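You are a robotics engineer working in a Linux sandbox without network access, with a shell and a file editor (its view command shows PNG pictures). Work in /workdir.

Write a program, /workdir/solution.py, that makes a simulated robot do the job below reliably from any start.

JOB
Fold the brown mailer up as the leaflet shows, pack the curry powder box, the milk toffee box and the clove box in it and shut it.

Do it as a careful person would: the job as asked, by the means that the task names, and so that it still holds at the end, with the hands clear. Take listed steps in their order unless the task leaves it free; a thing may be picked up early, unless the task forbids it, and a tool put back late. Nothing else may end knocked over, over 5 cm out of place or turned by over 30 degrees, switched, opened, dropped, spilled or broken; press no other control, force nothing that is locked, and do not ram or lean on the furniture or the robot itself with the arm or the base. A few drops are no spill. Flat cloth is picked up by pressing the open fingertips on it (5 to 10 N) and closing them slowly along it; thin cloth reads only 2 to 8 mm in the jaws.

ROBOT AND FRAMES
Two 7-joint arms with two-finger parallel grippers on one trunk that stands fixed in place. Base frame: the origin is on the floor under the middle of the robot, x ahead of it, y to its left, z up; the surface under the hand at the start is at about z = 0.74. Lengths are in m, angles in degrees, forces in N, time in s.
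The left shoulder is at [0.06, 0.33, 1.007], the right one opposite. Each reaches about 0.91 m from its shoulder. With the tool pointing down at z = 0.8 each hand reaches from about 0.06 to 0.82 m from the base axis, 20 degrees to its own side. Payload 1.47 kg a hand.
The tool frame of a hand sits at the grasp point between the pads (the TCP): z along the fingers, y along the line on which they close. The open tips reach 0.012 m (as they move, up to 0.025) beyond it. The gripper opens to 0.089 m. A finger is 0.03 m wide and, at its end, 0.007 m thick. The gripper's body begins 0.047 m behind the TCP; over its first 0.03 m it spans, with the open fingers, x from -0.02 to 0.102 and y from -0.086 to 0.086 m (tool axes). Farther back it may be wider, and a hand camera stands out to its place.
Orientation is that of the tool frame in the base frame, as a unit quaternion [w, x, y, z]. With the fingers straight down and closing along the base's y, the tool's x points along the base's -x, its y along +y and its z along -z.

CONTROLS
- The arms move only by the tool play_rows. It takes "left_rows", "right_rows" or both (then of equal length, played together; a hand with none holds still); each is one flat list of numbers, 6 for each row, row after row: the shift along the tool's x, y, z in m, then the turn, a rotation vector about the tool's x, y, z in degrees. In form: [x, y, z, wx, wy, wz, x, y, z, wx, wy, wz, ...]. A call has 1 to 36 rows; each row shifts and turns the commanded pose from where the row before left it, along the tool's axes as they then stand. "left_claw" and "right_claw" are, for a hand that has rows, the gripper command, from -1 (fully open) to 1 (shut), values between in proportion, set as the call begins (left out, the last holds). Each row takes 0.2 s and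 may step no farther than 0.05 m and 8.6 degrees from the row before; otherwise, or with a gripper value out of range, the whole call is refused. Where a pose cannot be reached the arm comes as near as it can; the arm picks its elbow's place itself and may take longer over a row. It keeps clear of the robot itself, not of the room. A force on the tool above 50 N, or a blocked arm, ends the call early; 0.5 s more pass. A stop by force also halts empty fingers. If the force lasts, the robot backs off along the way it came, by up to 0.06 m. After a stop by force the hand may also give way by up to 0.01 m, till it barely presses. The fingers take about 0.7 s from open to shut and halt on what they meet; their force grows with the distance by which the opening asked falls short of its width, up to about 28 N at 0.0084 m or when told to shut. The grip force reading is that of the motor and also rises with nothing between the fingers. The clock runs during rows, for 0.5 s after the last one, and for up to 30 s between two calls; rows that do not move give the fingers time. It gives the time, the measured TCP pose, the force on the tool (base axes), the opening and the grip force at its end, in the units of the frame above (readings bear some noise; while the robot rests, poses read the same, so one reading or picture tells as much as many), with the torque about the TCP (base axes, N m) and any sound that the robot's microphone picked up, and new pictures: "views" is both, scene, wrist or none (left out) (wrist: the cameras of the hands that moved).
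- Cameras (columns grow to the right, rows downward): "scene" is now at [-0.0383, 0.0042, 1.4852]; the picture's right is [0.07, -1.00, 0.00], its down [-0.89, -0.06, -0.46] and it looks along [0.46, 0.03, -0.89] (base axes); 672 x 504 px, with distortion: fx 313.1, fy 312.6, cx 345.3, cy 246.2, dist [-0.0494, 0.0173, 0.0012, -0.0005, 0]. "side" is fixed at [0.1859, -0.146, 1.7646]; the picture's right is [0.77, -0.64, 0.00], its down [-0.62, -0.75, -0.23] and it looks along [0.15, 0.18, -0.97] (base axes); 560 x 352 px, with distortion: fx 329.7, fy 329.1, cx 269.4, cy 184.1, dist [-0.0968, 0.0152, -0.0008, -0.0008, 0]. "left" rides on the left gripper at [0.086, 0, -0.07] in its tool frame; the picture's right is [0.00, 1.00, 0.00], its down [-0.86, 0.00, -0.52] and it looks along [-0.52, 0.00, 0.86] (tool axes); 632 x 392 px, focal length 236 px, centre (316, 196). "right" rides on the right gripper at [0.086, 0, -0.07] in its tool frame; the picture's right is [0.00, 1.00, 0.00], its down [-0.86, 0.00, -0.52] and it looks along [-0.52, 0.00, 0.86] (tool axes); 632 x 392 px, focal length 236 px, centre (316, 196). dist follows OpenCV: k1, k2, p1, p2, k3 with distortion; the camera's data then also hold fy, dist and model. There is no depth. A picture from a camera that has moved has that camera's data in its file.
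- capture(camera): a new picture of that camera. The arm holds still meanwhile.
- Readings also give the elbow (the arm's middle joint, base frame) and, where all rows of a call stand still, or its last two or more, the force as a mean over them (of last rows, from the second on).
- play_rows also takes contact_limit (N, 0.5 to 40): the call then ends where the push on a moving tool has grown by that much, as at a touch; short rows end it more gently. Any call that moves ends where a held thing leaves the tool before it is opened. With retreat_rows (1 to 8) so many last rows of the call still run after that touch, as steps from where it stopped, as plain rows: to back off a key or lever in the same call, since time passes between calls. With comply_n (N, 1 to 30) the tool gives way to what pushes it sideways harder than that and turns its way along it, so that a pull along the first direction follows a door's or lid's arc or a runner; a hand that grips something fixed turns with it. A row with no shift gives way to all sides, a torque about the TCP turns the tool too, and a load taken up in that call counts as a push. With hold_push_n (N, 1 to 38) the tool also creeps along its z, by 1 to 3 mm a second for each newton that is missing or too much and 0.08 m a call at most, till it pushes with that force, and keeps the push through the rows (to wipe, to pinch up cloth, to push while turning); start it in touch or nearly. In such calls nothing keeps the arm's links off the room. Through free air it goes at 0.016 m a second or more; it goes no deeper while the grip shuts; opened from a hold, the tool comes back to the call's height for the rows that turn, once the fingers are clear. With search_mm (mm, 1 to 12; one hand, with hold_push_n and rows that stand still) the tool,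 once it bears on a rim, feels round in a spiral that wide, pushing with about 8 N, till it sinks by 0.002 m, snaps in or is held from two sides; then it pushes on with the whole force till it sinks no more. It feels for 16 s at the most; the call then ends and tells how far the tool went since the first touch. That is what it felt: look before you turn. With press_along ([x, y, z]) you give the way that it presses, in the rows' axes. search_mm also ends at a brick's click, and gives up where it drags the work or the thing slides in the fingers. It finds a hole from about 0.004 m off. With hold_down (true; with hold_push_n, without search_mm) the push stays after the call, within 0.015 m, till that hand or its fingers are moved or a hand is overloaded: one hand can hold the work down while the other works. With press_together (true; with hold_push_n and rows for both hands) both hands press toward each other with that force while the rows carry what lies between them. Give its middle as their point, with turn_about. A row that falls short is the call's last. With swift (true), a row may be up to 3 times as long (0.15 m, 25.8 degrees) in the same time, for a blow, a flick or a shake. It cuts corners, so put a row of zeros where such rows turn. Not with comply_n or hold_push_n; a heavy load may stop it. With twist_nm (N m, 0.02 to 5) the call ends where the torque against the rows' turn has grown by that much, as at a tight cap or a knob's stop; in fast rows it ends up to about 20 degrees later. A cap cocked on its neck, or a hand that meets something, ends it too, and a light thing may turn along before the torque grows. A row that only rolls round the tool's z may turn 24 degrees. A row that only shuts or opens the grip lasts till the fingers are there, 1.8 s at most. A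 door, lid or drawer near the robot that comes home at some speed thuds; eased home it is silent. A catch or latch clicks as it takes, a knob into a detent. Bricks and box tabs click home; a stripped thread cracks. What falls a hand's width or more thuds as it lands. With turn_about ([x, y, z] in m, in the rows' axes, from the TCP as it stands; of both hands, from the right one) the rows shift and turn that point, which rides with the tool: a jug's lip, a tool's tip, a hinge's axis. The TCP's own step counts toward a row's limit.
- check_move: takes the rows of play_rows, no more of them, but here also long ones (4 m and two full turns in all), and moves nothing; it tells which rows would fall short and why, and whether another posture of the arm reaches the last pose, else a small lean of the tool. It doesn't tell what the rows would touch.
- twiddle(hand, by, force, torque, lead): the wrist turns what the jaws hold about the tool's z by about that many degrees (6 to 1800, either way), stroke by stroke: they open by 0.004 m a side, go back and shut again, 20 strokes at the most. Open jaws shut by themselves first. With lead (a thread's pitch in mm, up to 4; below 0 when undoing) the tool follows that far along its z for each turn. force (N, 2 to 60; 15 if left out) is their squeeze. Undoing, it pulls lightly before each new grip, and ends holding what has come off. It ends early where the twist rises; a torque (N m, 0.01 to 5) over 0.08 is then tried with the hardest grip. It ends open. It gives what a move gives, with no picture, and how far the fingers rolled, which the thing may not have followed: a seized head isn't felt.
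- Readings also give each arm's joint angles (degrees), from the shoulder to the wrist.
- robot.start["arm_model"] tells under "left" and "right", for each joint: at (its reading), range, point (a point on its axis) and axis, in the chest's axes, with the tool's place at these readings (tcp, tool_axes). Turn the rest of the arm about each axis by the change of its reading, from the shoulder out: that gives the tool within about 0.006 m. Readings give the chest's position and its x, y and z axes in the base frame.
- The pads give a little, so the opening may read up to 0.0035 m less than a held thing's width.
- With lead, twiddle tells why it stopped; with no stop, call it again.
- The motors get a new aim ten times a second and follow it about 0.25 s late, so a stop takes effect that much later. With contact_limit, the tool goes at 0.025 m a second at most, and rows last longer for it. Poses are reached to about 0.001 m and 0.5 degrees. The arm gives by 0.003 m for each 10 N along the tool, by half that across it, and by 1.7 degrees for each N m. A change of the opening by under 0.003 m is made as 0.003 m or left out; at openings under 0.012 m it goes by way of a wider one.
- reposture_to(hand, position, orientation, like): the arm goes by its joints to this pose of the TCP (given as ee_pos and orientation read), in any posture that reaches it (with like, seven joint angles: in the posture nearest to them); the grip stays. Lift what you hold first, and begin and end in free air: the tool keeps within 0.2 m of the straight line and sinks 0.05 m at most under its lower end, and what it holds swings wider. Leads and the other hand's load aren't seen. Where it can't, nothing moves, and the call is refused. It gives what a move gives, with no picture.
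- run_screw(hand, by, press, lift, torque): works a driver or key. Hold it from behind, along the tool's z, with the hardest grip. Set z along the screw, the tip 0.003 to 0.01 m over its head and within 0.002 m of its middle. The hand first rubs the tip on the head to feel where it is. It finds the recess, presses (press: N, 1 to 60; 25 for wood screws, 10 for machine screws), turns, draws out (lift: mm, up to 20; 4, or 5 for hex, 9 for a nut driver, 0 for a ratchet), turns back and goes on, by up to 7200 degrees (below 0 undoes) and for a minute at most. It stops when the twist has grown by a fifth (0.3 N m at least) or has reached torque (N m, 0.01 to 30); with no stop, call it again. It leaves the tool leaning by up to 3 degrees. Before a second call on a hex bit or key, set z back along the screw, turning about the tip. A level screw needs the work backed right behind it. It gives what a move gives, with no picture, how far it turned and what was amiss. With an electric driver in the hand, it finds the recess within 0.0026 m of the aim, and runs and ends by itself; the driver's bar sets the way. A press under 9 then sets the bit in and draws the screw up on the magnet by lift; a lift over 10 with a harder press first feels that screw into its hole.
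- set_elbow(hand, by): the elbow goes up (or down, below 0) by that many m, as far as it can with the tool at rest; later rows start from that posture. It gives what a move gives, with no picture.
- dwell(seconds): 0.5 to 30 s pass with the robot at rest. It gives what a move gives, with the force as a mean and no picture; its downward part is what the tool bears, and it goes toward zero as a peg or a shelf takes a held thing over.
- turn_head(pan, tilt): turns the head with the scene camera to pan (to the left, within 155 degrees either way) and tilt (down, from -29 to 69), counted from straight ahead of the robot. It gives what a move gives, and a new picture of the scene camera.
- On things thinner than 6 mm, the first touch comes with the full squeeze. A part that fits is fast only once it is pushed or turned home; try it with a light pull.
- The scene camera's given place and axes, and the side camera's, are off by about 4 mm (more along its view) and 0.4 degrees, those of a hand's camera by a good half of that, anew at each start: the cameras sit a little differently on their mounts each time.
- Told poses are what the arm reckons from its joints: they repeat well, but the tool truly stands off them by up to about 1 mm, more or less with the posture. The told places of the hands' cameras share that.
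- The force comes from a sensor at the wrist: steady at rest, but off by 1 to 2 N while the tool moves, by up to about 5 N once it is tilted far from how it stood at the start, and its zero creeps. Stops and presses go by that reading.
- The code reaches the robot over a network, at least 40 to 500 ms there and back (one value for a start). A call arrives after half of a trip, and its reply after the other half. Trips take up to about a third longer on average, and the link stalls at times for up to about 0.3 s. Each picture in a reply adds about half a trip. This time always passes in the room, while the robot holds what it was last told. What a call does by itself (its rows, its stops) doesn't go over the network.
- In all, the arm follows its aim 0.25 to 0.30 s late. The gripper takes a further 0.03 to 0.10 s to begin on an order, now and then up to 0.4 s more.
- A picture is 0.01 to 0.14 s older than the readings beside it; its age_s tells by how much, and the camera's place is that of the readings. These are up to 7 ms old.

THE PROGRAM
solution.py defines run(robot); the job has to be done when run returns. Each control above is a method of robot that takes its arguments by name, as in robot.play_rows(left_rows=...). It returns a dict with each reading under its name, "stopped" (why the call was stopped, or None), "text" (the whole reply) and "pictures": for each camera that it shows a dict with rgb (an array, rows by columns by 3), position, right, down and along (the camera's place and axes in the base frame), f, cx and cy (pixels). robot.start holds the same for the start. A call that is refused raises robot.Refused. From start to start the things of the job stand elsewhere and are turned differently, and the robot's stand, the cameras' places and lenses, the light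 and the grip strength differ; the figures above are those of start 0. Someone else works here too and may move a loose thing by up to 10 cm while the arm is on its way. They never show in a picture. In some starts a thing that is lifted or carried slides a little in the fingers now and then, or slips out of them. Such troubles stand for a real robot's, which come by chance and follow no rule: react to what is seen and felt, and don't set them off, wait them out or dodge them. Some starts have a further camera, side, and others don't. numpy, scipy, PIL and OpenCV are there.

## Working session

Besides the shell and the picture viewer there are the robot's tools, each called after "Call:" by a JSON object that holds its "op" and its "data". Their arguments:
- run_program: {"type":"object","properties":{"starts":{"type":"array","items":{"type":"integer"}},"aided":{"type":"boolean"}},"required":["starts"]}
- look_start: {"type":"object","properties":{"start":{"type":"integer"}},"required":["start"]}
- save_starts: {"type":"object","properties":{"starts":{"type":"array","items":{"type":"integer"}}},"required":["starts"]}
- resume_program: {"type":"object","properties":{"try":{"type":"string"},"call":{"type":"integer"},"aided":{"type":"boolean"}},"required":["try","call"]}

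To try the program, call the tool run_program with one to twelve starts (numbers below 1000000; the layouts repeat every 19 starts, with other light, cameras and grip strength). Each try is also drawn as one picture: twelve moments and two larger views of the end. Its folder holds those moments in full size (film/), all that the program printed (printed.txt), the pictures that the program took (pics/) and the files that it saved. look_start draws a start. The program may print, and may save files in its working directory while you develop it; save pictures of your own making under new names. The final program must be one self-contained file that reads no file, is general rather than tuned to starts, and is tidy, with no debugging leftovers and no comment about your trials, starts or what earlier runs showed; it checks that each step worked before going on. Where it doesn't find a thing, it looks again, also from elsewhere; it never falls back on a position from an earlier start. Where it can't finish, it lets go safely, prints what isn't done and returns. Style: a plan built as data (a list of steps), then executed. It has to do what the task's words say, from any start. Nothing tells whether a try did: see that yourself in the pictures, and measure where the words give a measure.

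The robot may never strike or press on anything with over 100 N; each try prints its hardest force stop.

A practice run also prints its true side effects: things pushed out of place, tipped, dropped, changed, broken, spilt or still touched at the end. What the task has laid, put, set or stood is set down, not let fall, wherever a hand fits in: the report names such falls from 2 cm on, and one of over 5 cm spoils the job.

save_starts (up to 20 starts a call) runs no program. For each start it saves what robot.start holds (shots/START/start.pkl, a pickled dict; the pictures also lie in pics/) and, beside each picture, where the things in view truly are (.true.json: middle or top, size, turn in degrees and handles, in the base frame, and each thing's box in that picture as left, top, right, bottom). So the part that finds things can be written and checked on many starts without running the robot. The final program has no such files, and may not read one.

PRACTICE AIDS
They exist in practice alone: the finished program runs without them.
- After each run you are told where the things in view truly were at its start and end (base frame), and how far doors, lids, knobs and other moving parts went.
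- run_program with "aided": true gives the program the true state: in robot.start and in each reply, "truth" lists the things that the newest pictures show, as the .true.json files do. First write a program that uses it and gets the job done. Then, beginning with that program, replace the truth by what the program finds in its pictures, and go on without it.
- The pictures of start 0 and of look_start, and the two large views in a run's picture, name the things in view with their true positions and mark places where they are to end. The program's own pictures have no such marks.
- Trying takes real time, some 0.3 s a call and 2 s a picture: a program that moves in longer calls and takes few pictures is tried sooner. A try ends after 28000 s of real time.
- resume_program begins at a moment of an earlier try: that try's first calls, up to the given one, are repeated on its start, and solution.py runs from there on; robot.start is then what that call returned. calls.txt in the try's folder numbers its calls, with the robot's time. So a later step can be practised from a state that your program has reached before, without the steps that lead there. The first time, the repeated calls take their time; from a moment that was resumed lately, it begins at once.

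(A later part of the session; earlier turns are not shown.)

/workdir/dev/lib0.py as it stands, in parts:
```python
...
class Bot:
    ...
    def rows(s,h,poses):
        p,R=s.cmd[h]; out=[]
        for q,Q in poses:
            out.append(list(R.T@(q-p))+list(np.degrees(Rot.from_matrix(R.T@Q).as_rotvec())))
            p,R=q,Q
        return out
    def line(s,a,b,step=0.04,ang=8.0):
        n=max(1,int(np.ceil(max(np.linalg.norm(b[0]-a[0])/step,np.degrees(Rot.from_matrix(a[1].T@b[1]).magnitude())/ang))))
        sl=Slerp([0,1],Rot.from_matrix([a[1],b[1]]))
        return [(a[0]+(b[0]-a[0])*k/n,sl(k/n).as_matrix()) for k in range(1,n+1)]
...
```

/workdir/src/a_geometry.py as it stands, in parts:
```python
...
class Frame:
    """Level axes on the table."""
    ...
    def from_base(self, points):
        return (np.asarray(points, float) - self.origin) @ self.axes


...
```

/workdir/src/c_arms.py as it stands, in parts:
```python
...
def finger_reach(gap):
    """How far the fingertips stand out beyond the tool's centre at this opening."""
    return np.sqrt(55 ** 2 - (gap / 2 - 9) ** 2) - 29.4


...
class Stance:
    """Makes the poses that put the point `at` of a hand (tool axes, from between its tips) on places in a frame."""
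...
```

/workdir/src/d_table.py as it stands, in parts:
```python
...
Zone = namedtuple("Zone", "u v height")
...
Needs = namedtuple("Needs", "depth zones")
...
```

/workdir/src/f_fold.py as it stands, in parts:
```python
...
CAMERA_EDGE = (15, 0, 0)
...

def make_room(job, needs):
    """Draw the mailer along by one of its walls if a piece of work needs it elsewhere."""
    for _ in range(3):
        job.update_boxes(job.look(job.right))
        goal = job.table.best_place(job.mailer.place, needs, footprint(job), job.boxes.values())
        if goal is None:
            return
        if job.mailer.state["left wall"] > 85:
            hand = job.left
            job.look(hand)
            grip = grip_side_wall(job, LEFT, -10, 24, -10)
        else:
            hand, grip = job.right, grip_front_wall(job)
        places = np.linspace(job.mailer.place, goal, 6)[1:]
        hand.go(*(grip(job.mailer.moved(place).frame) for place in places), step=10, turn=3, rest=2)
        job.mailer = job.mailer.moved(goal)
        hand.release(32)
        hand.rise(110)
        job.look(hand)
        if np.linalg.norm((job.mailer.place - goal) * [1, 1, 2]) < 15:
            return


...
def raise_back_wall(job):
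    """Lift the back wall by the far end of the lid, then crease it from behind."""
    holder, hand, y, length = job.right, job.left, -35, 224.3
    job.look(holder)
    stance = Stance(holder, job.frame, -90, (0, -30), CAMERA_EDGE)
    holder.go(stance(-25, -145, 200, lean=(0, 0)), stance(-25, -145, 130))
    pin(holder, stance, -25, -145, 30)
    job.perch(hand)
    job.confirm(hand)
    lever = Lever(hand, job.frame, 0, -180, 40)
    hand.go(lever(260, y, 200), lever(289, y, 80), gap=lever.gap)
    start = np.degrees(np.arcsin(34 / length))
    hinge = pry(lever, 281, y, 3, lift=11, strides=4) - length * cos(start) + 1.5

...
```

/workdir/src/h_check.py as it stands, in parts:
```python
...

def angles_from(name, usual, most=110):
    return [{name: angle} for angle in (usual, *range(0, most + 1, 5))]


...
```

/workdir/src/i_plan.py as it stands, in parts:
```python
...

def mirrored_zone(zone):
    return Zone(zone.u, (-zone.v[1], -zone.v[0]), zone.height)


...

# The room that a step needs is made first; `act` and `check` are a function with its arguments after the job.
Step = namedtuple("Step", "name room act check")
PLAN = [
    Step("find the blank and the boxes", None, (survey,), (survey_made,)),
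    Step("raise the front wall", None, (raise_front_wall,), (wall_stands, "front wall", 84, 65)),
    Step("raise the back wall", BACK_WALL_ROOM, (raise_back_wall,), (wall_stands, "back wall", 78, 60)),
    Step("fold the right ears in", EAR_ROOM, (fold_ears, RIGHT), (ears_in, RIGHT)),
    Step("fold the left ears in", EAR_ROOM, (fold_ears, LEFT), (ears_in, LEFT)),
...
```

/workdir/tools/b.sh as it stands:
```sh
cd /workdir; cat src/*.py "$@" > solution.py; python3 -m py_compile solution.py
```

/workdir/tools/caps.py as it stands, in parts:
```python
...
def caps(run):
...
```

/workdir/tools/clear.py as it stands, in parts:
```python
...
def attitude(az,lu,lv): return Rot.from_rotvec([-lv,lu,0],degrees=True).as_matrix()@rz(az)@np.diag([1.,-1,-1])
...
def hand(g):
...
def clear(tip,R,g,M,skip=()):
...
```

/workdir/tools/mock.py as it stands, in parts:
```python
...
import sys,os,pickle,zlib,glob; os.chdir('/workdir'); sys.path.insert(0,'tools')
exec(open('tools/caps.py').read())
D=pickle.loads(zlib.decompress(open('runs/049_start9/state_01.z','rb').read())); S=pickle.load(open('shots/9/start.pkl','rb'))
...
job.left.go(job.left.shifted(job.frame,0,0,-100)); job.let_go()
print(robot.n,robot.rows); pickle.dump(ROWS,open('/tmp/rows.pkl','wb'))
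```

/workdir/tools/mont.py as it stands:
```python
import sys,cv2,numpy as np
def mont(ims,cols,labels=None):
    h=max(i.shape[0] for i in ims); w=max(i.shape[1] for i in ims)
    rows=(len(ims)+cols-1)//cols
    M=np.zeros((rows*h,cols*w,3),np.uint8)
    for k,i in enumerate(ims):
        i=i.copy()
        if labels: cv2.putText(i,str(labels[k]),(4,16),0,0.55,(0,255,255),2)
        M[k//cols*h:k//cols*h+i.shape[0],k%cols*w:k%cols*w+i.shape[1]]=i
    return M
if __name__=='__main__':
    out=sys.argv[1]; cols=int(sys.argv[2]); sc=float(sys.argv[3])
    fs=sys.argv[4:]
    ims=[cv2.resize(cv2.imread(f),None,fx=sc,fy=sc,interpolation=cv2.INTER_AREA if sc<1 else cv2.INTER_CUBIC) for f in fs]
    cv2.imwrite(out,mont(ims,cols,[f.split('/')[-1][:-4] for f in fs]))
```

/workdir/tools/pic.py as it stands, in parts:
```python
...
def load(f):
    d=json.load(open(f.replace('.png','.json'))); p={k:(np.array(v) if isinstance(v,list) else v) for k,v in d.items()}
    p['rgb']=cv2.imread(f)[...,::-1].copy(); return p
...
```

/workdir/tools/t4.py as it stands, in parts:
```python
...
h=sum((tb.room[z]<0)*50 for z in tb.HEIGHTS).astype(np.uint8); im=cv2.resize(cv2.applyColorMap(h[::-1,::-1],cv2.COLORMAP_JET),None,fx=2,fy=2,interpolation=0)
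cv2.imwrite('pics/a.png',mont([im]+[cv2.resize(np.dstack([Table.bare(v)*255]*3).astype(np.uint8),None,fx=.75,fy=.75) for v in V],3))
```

```bash
cd /workdir && sed -i 's/def angles_from(name, usual, most=110):/def angles_from(name, usual):/; s/range(0, most + 1, 5))\]/range(0, 96, 5))]/' src/h_check.py && cat > tools/swept.py <<'EOF'
exec(open('tools/caps.py').read())
import clear
R=pickle.load(open('/tmp/rows.pkl','rb')); ims=[]
def cloud(g):
    P=[]
    for n,x0,x1,y0,y1,h0,h1 in clear.hand(g):
        P+=[(x,y,-h) for x in np.linspace(x0,x1,int((x1-x0)/4)+2) for y in np.linspace(y0,y1,int((y1-y0)/4)+2) for h in np.linspace(h0,h1,int((h1-h0)/6)+2) if x in(x0,x1) or y in(y0,y1) or h==h0]
    return np.array(P)
C={}
for st in (1,2,3,4,5,6,10,11,12,13):
    Z=np.full((160,180),999.)
    for s,fn,ln,h,P,g,state in R:
        if s!=st or fn in('make_room','grip_front_wall'): continue
        fr=Frame(state['x'],state['y'],state['z'],state['yaw']); g=round(g/10)*10; c=C.setdefault(g,None); c=C[g]=cloud(g) if c is None else c
        for p in P:
            q=fr.from_base(p[:3]+(c+[0,0,finger_reach(g)])@attitude(*p[3:]).T)
            i=np.clip(((450-q[:,0])/5).astype(int),0,159); j=np.clip(((450-q[:,1])/5).astype(int),0,179); np.minimum.at(Z,(i,j),q[:,2])
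    col=np.array([(0,0,255),(0,140,255),(0,220,220),(0,200,0),(255,200,100),(230,210,210),(255,255,255)],np.uint8)
    im=cv2.resize(col[np.digitize(Z,[40,70,105,155,220,300])],None,fx=2,fy=2,interpolation=0)
    for u in range(-300,401,100): cv2.line(im,(0,int((450-u)*.4)),(360,int((450-u)*.4)),(90,90,90),1)
    for v in range(-400,401,100): cv2.line(im,(int((450-v)*.4),0),(int((450-v)*.4),320),(90,90,90),1)
    cv2.rectangle(im,(int((450-96)*.4),int((450-56)*.4)),(int((450+96)*.4),int((450+56)*.4)),(0,0,0),2)
    cv2.putText(im,PLAN[st].name,(2,14),0,.5,(0,0,0),1); ims.append(im[:290])
cv2.imwrite('pics/a.png',np.vstack([np.hstack((ims+[ims[0]*0]*2)[i:i+4]) for i in(0,4,8)]))
EOF
python3 tools/swept.py
```

```text
(no output)
```

View /workdir/pics/a.png

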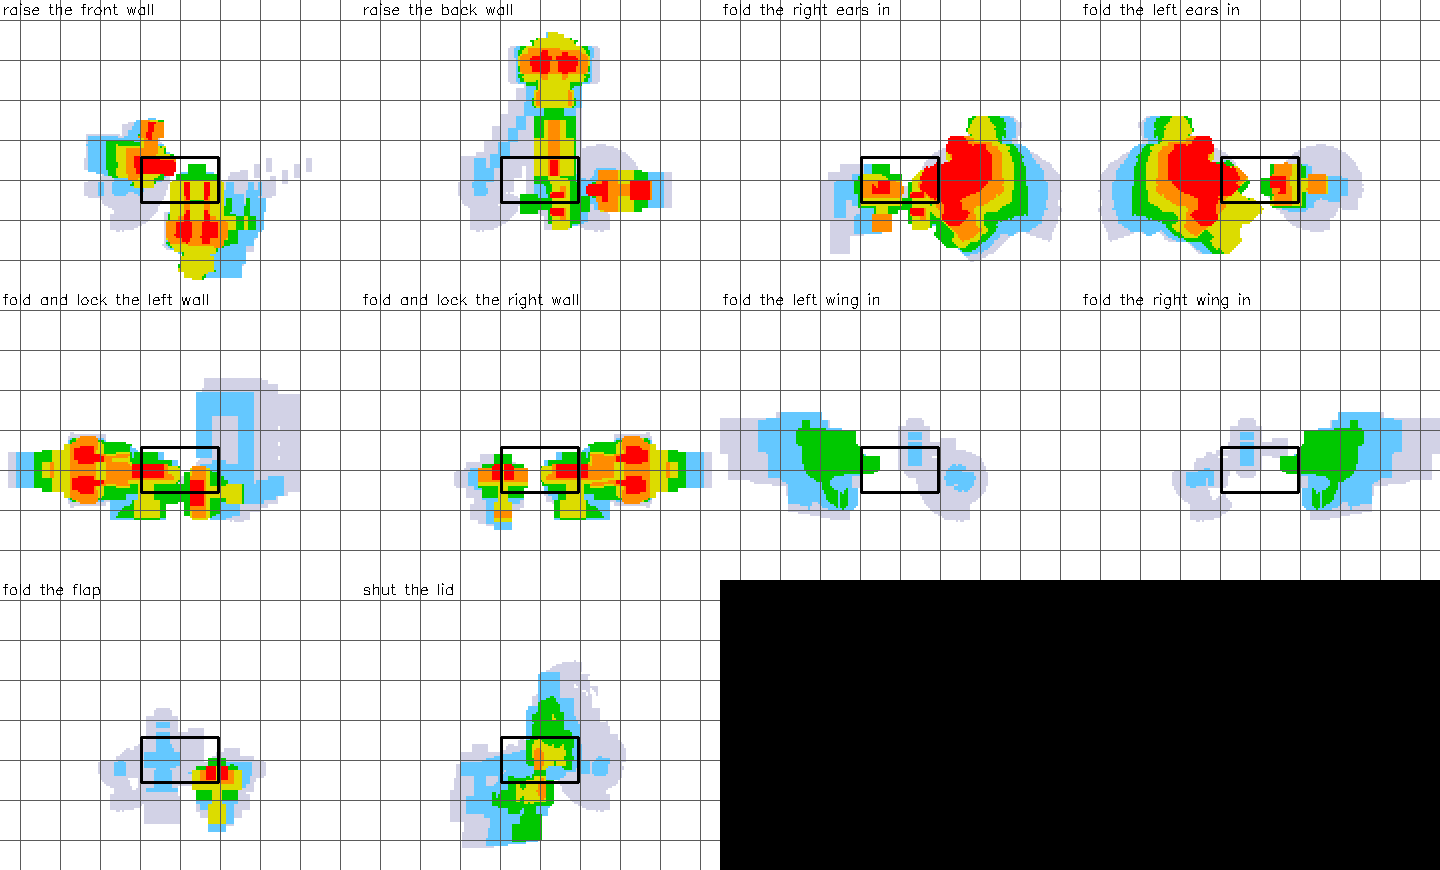

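```bash
cd /workdir && python3 - <<'EOF'
p='src/i_plan.py'; s=open(p).read()
a=s.index('def mirrored_zone'); b=s.index('# The room that')
s=s[:a]+'''def on_right(zones):
    return [Zone(zone.u, (-zone.v[1], -zone.v[0]), zone.height) for zone in zones]


EAR_ZONES = [Zone((-110, 110), (92, 205), 3), Zone((-130, 125), (92, 245), 35), Zone((-170, 155), (92, 272), 65),
             Zone((-110, 150), (250, 298), 100)]
WALL_ZONES = [Zone((-42, 42), (220, 265), 3), Zone((-82, 82), (200, 280), 35), Zone((-60, 60), (220, 345), 65),
              Zone((-50, 50), (345, 382), 100)]
WING_ZONES = [Zone((-90, 125), (96, 260), 100), Zone((0, 145), (260, 355), 150)]
BACK_WALL_ROOM = Needs(75, [Zone((281, 320), (-75, 5), 3), Zone((250, 335), (-115, 45), 35),
                            Zone((281, 365), (-100, 30), 100), Zone((-50, 0), (-285, -224), 35)])
EAR_ROOM = Needs(90, EAR_ZONES + on_right(EAR_ZONES))
LEFT_WALL_ROOM = Needs(90, WALL_ZONES + [Zone((120, 225), (-200, -20), 150)])
RIGHT_WALL_ROOM = Needs(90, on_right(WALL_ZONES))
PACKING_ROOM = Needs(90, [Zone((-100, 150), (-170, -92), 3)])
LID_ROOM = Needs(90, WING_ZONES + on_right(WING_ZONES) + [Zone((57, 230), (-100, 20), 150)])

'''+s[b:]
open(p,'w').write(s)
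p='src/f_fold.py'; s=open(p).read()
s=s.replace("Stance(holder, job.frame, -90, (0, -30), CAMERA_EDGE)","Stance(holder, job.frame, -90, (0, -24), CAMERA_EDGE)").replace("-25, -145,","-25, -152,")
open(p,'w').write(s)
EOF
python3 tools/mock.py 2>&1 | tail -3;  sh tools/b.sh dev/hook.py dev/drive.py
```

```text
1 True 26 [390 170   0]; 2 True 45 [302 170   0]; 3 True 30 [350 138   0]; 4 True 24 [350 138   0]; 5 True 60 [350 138   0]; 6 True 56 [390 186   0]; 7 True 20 [390 186   0]; 8 True 20 [390 186   0]; 9 True 16 [390 186   0]; 10 True 16 [390 186   0]; 11 True 16 [390 186   0]; 12 True 23 [390 186   0]; 13 True 19 [390 186   0]; 377 3304
```

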